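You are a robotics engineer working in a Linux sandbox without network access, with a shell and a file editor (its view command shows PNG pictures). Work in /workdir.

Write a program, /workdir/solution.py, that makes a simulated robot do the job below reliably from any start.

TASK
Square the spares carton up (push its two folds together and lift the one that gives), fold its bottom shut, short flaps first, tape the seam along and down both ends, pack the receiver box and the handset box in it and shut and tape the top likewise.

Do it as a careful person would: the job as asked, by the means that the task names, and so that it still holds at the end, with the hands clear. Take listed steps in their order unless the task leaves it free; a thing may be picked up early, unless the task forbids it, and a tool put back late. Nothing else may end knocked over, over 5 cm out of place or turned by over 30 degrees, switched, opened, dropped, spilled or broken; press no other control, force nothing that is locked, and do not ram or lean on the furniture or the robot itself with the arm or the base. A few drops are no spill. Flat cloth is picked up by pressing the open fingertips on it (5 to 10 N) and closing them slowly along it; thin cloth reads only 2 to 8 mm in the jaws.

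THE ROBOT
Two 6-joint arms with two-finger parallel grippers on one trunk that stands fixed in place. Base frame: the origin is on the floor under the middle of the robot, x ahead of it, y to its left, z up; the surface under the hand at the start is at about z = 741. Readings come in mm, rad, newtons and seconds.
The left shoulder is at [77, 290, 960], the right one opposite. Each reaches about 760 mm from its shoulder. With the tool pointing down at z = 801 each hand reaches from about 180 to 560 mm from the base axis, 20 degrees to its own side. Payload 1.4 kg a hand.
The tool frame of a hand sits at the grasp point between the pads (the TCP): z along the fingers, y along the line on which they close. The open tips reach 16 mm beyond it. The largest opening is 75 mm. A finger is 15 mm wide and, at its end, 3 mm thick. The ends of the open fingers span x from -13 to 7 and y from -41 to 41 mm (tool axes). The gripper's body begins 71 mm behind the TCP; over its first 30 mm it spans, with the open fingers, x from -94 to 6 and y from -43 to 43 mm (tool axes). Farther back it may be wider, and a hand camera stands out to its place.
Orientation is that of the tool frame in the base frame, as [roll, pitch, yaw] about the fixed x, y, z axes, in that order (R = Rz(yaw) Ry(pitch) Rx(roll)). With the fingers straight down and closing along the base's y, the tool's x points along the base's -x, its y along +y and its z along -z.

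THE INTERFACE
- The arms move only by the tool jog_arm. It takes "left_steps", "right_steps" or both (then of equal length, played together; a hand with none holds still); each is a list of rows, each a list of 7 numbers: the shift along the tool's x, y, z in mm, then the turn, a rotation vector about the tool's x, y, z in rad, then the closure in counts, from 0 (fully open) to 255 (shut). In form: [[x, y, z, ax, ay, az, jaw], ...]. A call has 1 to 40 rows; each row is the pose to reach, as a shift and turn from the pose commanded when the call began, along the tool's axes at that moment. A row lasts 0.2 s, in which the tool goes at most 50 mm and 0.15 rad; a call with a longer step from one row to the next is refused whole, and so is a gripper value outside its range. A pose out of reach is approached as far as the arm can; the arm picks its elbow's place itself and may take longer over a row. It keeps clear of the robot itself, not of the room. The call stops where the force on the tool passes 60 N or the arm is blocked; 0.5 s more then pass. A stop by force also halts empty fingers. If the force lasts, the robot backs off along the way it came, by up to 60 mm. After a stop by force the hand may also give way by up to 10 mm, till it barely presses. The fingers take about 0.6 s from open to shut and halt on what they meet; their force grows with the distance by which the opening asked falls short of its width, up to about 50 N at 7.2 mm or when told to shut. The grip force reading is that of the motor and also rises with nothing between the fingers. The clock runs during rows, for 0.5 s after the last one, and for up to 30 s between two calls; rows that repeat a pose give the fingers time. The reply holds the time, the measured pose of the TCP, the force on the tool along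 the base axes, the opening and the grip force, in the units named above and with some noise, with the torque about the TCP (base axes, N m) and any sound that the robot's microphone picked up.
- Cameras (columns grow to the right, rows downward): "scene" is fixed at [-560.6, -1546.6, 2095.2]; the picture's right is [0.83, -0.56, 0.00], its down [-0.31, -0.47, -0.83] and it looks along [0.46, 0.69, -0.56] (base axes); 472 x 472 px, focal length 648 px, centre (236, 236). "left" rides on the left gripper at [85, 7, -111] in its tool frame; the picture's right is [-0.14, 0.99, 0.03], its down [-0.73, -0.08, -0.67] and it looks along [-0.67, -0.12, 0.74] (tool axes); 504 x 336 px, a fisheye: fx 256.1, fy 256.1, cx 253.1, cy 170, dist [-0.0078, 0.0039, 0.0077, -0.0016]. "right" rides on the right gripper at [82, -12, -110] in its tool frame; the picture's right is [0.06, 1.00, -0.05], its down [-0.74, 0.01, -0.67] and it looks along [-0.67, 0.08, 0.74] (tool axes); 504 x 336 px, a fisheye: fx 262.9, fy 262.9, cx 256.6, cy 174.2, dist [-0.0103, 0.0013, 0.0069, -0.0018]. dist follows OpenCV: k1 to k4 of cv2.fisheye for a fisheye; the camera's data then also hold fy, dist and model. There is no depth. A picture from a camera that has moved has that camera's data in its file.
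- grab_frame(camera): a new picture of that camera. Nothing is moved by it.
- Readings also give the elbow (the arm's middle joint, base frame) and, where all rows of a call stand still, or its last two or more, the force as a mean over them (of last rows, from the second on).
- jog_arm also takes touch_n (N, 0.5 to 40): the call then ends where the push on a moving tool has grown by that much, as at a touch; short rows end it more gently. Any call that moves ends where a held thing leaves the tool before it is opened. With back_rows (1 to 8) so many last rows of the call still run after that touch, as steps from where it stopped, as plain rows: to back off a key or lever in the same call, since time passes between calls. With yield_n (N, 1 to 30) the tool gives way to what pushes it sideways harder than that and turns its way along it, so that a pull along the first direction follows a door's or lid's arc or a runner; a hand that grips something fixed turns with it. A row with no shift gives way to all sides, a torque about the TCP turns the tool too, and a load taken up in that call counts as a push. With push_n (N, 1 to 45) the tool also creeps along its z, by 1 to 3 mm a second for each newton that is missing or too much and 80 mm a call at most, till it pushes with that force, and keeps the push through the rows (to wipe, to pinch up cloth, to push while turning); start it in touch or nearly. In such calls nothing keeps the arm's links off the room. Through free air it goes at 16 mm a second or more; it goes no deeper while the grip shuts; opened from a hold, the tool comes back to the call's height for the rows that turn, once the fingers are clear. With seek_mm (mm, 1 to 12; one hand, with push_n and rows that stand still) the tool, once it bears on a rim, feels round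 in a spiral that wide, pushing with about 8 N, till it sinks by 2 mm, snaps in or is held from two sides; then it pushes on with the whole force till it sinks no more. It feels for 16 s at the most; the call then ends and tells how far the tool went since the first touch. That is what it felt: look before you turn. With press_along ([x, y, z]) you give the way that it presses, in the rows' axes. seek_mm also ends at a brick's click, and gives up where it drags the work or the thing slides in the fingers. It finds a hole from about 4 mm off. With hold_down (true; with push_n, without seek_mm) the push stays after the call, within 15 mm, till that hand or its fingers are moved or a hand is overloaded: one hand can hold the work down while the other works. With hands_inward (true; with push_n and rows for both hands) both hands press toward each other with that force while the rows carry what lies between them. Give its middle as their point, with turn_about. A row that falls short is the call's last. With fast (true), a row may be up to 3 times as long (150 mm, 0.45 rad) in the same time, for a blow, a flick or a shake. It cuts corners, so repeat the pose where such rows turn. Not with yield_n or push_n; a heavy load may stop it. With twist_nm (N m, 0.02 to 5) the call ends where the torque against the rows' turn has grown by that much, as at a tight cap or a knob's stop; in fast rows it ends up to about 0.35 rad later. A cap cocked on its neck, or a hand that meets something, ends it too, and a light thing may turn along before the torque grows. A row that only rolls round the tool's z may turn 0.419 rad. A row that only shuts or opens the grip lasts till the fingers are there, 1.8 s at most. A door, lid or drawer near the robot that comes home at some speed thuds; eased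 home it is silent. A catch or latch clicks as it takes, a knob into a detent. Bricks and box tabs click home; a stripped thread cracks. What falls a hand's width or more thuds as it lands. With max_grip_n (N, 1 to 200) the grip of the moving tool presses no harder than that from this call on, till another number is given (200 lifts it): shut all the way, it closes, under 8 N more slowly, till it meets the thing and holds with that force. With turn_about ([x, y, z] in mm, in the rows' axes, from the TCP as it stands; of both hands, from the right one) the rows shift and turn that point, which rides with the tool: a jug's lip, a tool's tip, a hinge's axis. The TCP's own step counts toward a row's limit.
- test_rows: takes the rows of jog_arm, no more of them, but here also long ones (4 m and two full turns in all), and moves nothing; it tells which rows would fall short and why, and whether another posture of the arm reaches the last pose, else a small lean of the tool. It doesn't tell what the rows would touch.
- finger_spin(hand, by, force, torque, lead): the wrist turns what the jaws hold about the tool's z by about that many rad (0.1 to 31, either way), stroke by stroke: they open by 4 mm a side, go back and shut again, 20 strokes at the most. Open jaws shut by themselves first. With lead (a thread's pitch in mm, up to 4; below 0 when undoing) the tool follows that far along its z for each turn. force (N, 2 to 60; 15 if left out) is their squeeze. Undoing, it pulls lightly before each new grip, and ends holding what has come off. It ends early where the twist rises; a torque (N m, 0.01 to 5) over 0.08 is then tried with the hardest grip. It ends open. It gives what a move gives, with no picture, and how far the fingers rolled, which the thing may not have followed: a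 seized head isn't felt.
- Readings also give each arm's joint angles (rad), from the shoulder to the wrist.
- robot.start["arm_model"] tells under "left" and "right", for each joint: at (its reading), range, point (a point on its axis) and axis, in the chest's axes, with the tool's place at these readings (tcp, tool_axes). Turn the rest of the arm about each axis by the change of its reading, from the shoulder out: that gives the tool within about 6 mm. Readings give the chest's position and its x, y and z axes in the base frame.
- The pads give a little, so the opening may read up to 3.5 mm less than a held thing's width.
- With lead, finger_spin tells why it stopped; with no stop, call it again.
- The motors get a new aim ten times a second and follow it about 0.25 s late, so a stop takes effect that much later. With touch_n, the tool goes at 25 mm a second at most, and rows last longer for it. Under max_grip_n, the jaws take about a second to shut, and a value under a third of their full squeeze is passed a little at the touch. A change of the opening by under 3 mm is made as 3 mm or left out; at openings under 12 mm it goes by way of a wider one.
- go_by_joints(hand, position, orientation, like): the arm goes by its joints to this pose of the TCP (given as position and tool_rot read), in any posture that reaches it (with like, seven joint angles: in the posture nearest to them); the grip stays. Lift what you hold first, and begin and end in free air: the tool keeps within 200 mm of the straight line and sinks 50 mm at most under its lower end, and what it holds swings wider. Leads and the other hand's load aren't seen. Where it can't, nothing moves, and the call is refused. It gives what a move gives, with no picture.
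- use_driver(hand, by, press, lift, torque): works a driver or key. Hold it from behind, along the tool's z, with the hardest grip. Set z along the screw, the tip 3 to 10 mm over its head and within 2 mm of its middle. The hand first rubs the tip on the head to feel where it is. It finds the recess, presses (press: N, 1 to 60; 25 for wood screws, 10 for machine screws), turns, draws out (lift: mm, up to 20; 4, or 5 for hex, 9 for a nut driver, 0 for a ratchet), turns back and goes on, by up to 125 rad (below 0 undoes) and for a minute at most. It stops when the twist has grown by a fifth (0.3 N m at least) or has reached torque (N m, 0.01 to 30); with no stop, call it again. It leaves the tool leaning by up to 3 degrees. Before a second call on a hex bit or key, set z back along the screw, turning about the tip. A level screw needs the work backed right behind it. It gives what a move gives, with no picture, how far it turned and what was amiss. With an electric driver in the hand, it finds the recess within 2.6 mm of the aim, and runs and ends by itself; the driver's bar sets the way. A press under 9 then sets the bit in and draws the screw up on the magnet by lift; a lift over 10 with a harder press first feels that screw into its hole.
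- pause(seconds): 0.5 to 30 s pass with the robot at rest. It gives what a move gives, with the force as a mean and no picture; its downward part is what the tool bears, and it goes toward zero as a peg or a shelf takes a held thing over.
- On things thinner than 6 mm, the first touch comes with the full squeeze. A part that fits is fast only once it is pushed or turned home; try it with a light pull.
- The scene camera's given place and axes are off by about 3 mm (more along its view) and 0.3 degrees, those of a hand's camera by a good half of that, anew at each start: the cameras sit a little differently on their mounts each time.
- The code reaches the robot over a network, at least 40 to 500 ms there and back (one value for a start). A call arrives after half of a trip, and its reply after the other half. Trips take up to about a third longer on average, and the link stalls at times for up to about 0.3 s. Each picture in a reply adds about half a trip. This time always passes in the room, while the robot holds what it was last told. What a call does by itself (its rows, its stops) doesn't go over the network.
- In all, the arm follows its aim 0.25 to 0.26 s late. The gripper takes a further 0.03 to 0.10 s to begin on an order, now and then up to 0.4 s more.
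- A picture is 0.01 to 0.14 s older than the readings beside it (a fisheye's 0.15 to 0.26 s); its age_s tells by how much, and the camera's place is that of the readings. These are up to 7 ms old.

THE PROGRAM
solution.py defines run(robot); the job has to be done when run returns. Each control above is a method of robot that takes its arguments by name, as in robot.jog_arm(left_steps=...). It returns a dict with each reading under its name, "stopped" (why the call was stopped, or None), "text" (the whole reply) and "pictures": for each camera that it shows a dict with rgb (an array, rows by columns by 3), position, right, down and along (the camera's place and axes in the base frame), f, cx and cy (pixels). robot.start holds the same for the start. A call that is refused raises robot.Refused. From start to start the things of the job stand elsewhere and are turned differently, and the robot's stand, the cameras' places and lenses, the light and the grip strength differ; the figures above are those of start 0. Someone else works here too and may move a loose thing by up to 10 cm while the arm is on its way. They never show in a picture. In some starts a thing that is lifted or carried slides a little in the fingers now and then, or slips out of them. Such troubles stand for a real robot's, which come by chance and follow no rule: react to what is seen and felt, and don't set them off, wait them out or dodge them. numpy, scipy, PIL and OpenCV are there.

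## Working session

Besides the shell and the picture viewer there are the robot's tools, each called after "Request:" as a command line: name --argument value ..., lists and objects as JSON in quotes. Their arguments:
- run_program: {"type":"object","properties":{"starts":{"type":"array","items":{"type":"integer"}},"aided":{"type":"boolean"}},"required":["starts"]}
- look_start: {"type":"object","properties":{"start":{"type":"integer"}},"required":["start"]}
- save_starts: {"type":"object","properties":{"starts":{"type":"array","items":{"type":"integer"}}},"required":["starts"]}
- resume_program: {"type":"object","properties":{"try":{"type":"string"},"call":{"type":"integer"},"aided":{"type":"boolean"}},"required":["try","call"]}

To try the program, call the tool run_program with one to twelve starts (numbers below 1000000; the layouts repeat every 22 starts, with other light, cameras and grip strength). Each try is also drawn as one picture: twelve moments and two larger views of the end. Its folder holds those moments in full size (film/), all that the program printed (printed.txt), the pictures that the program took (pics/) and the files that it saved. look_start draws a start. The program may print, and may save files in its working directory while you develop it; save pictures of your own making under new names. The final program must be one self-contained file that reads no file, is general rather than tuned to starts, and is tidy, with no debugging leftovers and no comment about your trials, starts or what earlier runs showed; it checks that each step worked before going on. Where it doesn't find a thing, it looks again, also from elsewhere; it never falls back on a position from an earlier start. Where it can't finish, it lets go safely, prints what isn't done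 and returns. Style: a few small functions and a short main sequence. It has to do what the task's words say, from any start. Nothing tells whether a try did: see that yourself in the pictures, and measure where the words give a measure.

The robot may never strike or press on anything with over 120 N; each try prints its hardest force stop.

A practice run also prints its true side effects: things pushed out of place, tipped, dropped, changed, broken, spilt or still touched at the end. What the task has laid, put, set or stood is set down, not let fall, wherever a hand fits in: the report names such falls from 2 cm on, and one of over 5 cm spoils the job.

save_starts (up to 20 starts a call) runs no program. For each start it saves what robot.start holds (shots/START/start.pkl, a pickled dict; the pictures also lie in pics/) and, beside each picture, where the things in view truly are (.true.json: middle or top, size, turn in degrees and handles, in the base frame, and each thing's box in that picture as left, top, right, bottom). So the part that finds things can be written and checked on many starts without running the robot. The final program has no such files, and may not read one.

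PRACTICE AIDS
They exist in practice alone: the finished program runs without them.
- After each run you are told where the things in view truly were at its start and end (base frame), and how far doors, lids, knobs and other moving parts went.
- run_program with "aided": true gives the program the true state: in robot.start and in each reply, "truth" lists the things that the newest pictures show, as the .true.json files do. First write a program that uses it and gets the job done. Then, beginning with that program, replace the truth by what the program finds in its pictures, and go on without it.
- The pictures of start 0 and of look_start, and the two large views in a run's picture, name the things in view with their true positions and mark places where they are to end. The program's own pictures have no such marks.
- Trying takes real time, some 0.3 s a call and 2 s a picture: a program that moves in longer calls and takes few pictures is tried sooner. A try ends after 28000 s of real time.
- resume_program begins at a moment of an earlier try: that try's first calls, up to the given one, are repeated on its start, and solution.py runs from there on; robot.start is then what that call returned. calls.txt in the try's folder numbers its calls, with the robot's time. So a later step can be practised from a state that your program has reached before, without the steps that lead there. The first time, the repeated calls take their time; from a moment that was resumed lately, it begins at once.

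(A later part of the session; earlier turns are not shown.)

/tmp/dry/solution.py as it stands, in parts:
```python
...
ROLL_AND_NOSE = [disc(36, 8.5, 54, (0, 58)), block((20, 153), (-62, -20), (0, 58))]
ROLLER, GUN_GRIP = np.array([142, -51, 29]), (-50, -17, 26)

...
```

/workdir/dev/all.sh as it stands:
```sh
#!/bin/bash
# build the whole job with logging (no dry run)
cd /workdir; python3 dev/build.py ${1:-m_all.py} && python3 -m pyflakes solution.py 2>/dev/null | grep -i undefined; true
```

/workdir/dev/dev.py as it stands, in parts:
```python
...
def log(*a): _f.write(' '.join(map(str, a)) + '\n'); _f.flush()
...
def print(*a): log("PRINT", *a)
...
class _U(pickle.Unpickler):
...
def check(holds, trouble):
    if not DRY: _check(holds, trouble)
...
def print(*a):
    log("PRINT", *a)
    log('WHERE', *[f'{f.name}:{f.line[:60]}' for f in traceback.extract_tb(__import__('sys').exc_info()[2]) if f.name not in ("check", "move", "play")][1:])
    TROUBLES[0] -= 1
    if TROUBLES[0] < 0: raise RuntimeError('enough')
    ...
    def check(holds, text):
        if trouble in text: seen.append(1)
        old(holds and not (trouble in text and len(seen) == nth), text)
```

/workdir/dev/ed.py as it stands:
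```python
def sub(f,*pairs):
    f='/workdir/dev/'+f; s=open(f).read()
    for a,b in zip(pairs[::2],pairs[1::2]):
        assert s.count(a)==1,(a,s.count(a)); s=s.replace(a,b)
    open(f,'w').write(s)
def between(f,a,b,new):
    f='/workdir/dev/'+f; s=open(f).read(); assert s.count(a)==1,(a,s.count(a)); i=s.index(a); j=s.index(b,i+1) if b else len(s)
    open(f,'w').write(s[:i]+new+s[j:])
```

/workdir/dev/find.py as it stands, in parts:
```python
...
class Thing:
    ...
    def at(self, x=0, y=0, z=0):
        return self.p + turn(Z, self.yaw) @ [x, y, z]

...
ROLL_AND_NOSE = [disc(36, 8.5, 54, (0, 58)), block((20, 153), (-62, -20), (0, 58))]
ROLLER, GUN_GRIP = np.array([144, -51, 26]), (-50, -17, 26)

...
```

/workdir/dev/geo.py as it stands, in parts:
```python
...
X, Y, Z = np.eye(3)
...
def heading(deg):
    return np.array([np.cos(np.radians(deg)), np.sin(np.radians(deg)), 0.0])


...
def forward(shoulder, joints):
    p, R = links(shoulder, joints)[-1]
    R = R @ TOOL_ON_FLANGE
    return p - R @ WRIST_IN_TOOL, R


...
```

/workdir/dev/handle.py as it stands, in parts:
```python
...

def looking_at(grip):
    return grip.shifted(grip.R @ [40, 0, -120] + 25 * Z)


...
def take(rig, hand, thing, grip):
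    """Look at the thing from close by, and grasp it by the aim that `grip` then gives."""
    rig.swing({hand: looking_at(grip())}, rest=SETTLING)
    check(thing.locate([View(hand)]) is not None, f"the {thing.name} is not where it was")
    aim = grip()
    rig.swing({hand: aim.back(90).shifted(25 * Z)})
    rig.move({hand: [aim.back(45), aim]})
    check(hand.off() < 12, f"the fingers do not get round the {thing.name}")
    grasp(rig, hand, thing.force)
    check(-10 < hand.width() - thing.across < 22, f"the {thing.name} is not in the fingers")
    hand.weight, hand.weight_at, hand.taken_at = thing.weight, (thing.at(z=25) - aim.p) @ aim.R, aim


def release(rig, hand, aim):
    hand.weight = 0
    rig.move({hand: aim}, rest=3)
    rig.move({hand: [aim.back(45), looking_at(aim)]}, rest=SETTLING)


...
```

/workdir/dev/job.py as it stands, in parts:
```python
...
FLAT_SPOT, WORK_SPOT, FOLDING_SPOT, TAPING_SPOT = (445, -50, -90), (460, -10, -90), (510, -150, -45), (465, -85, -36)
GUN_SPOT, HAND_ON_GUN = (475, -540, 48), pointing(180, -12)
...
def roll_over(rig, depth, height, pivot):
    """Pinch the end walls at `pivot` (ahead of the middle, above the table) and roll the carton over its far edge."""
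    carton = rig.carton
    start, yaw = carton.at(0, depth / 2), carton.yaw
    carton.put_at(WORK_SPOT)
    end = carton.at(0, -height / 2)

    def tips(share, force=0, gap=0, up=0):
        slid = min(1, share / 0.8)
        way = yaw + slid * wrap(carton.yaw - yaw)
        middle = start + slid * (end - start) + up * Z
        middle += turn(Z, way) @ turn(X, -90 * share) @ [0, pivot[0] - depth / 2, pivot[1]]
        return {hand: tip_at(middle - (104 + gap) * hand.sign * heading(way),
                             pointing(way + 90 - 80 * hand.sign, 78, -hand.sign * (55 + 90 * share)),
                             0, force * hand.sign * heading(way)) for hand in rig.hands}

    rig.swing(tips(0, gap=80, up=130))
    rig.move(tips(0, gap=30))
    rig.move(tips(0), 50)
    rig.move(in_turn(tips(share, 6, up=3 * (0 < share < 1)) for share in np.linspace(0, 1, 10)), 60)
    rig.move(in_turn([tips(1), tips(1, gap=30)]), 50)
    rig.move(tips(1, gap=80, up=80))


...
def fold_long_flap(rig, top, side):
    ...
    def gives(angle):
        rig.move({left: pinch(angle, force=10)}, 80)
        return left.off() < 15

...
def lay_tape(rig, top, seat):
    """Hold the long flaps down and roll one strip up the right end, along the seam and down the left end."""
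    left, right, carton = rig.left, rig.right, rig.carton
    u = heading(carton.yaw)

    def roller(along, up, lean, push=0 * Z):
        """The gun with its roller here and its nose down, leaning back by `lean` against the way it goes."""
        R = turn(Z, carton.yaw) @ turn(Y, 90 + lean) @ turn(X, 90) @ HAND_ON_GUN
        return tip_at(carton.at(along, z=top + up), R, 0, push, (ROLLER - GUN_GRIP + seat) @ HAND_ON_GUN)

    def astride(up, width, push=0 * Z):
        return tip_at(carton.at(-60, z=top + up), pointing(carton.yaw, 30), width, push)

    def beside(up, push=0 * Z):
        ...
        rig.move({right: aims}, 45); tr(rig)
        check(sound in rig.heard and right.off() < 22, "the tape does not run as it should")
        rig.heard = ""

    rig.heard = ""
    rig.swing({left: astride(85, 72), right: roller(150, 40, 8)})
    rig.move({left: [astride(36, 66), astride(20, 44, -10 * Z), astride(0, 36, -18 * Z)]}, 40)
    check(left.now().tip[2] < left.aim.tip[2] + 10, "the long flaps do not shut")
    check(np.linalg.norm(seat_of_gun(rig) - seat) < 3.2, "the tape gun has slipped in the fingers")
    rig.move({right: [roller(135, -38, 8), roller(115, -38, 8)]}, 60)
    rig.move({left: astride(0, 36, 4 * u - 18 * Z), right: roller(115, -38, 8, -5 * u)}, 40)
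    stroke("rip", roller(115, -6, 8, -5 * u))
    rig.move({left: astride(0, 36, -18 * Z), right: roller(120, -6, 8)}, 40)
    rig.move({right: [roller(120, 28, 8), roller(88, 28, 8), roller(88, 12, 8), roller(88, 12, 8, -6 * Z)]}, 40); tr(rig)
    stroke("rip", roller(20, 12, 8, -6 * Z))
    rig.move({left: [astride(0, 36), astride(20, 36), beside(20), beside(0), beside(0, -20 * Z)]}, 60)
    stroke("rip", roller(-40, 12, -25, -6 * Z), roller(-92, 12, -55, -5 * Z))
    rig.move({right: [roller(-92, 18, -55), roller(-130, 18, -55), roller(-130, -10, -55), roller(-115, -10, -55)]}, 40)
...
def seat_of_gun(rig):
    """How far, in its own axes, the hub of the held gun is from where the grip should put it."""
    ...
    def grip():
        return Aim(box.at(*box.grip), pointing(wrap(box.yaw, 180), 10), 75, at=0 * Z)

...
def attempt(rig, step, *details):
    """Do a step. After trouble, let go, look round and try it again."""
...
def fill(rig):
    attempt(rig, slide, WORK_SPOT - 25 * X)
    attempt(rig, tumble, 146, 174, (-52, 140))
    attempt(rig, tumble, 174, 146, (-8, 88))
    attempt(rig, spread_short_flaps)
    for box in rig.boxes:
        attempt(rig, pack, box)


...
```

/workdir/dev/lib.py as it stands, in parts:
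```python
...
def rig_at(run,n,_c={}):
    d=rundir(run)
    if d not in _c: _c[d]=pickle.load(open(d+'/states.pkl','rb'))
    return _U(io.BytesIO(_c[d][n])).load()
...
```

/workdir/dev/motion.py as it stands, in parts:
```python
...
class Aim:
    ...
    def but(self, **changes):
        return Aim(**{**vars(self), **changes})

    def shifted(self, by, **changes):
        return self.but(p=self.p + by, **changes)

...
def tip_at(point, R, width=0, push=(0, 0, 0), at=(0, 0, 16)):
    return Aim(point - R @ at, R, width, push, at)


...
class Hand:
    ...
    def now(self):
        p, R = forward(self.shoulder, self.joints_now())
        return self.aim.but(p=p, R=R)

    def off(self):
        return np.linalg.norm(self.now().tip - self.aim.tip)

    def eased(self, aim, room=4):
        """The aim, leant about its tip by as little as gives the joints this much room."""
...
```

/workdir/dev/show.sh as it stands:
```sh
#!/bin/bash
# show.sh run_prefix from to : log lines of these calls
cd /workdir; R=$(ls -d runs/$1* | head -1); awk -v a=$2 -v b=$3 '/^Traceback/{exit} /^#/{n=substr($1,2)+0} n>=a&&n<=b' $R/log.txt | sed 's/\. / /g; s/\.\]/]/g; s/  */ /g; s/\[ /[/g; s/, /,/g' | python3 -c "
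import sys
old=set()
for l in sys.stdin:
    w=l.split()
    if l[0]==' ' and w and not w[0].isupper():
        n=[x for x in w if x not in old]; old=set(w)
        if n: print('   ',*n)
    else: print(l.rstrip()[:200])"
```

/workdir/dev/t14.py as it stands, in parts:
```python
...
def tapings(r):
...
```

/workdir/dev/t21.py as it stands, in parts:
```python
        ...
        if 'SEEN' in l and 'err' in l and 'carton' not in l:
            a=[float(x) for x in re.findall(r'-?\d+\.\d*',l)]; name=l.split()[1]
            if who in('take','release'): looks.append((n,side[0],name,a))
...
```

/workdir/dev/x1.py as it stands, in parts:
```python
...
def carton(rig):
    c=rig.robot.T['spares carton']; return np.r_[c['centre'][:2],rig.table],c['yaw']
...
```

```bash
cd /workdir/dev; cat > t23.py <<'E'
"""roller errors by station"""
exec(open('t14.py').read().split("if __name__")[0])
A=[];B=[]
for d in sum((sorted(glob.glob(f'/workdir/runs/{p}*')) for p in sys.argv[1:]),[]):
    r=d.split('/')[-1]; Z_=[[int(x) for x in re.findall(r'-?\d+',l)[:3]] for l in open(d+'/log.txt') if 'ROLLER in' in l]
    for t in tapings(r):
        z,Z_=Z_[:len(t['R'])],Z_[len(t['R']):]
        if len(z)<5: continue
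        A.append(z[:5]); B.append([(rig_at(r,n).right.now().tip-rig_at(r,n).carton.p)@heading(rig_at(r,n).carton.yaw+90) for n,y in t['R'][:5]])
A=np.array(A);B=np.array(B); print(len(A))
for k,n in enumerate('xyz'): print(n,A[...,k].mean(0),A[...,k].std(0),A[...,k].min(0),A[...,k].max(0))
print('read',B.mean(0),B.std(0))
E
python3 t23.py 090; python3 t23.py 089; bash show.sh 090_start49 636 645 | grep -v see_c | cut -c1-170
```

```text
24
x [ 117.7   92.3   37.7  -82.8 -113.5] [1.6 3.1 3.9 3.2 1.7] [ 115   87   31  -88 -117] [ 120  100   46  -74 -111]
y [-0.4  1.7  2.6 -2.9  5.1] [3.5 4.7 4.1 4.2 4.7] [ -7  -7  -4 -12  -3] [ 7 11 11  7 15]
z [-11.8  10.6  10.6  10.8 -44.5] [2.3 0.7 0.8 0.8 3.3] [-17   9   9   9 -54] [ -9  12  12  12 -39]
read [-0.6  0.8  2.3 -3.2  2.9] [0.9 1.4 1.3 1.8 2.3]
19
x [ 117.4   91.1   36.4  -84.7 -114.1] [2.3 3.4 4.4 3.3 2.1] [ 114   87   30  -90 -119] [ 121   99   44  -78 -112]
y [ 1.   3.1  3.7 -2.7  5.3] [2.6 3.5 3.3 3.4 5.1] [-5 -2  0 -8 -1] [ 6 10 11  4 19]
z [-10.9  10.4  10.4  10.9 -43.6] [3.1 0.7 0.6 0.6 3.5] [-17   9   9  10 -55] [ -6  11  11  12 -39]
read [-0.4  1.3  2.3 -3.2  2.5] [0.9 1.4 1.4 1.  1.8]
#636 fold_long_fl 1679 L [497 -35 890] e [5 9 -6] w2
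    bT=44 lT=85 lW=89 rT=87 spa[565,-88,791]y-44t90 rec[492,-174,765]y-44t0 han[547,-117,762]y-42t0
#637 gives 1682 L [497 -35 890] e [4 7 -6] w2 f [-2 1 -9]
    spa[566,-88,790]y-44t90 rec[493,-174,764]y-44t0 han[547,-117,761]y-42t0
#638 gives 1685 L [480 -51 884] e [6 9 -5] w2 f [-6 3 -8]
    fT=28 spa[565,-88,791]y-44t90 rec[493,-174,765]y-44t0 han[547,-117,762]y-42t0
#639 gives 1687 L [466 -65 869] e [8 11 -4] w2 f [-6 1 -10]
    fT=55 lT=88 spa[565,-88,790]y-43t90 rec[493,-174,764]y-44t0 han[547,-118,761]y-42t0
#640 gives 1690 L [459 -72 847] e [9 13 1] w3 f [-4 0 -12]
    fT=81 lT=89 rT=89 rec[493,-175,764]y-43t0
#641 fold_long_fl 1691 L [459 -72 847] e [9 13 1] w3 f [-4 0 -12]
#642 fold_long_fl 1696 L [497 -35 890] e [3 6 -5] w2 f [-3 1 1]
    fT=3 lT=85 rT=87 spa[564,-91,791]y-45t90 rec[490,-175,764]y-45t0 han[545,-120,761]y-43t0
#643 fold_long_fl 1700 L [532 81 890] e [1 4 -2] w25
    fT=15 spa[541,-10,790]y-88t90 rec[428,-20,764]y-88t0 han[506,-18,761]y-86t0
#644 fold_long_fl 1702 L [532 136 980] e [2 4 -4] w25
    fT=17
PRINT Trouble: the long flap sticks.
WHERE fold_last_flap:fold_long_flap(rig,top,1) fold_long_flap:check(folded,"the long flap sticks")
```

```bash
cd /workdir/dev && python3 - <<'E'
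from ed import *
sub('handle.py','''def looking_at(grip):
    return grip.shifted(grip.R @ [40, 0, -120] + 25 * Z)
''','''def looking_at(hand, grip):
    """An aim from which the camera sees the grip's place. The elbow stays bent, since a straight arm reads badly."""
    joints = hand.joints(hand.eased(grip.shifted(grip.R @ [40, 0, -120] + 25 * Z)))
    p, R = forward(hand.shoulder, joints + max(0, -40 - joints[2]) * np.array([0, -0.5, 1, -0.5, 0, 0]))
    return grip.but(p=p, R=R)
''','looking_at(grip())','looking_at(hand, grip())','looking_at(aim)]','looking_at(hand, aim)]',
'''aim]})
    check(hand.off() < 12''','''aim]}, rest=2)
    check(hand.off() < 15''')
sub('job.py','up=3 * (0 < share < 1)','up=44 * share * (1 - share)','return left.off() < 15','return left.off() < 19',
'''    attempt(rig, spread_short_flaps)''','''    attempt(rig, slide, WORK_SPOT)
    attempt(rig, spread_short_flaps)''',
'''    check(np.linalg.norm(seat_of_gun(rig) - seat) < 3.2, "the tape gun has slipped in the fingers")
''','''    slip = seat_of_gun(rig) - seat
    check(np.linalg.norm(slip) < 3.2, "the tape gun has slipped in the fingers")
    seat = seat + slip * (1, 0, 2)
''')
E
cat > t.py <<'E'
exec(open('t14.py').read().split("if __name__")[0])
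A=[]
for d in sorted(glob.glob('/workdir/runs/090*')):
    S=[];Y=[]
    for l in open(d+'/log.txt'):
        if l.startswith('   SEAT'): S.append([float(x) for x in re.findall(r'-?\d+\.\d*',l)]); Y=[]
        if 'ROLLER in' in l:
            Y.append([int(x) for x in re.findall(r'-?\d+',l)[:3]])
            if len(Y)==5: A.append([*S[-2],*np.subtract(S[-1],S[-2]),np.mean(Y,0)[1],Y[4][1],Y[0][2],Y[4][2]])
A=np.array(A); np.set_printoptions(precision=2); print(A.mean(0),A.std(0))
for cols,y in (((2,5),6),((2,5),7),((0,3),8),((0,1,3,4),9)):
    M=np.c_[A[:,cols],np.ones(len(A))]; c=np.linalg.lstsq(M,A[:,y],rcond=None)[0]; print(cols,y,c,(A[:,y]-M@c).std())
E
python3 t.py
```

```text
[ -2.84  -0.36   4.36  -0.08   0.35  -0.03   1.2    5.08 -11.75 -44.54] [3.   0.61 1.72 0.72 0.62 1.15 3.86 4.74 2.26 3.33]
(2, 5) 6 [ 0.75 -1.46 -2.1 ] 3.0964165420544925
(2, 5) 7 [ 0.67 -0.98  2.14] 4.405452867637502
(0, 3) 8 [  0.45   1.06 -10.39] 1.8053375029727423
(0, 1, 3, 4) 9 [  0.81  -1.35   1.58  -1.6  -42.05] 2.4032556232916322
```

```bash
cd /workdir/dev && python3 - <<'E'
from ed import *
sub('find.py','np.array([144, -51, 26])','np.array([142, -51, 29])')
sub('job.py','''    seat = seat + slip * (1, 0, 2)
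''','''    roller_from_grip += 1.5 * slip * Z
''','''    u = heading(carton.yaw)

    def roller(along, up, lean, push=0 * Z):''','''    u, roller_from_grip = heading(carton.yaw), ROLLER - GUN_GRIP + 0.6 * seat

    def roller(along, up, lean, push=0 * Z):''',
'tip_at(carton.at(along, z=top + up), R, 0, push, (ROLLER - GUN_GRIP + seat) @ HAND_ON_GUN)','tip_at(carton.at(along, -4 * (along < -100), top + up), R, 0, push, roller_from_grip @ HAND_ON_GUN)')
E
bash all.sh
```

```text
(no output)
```

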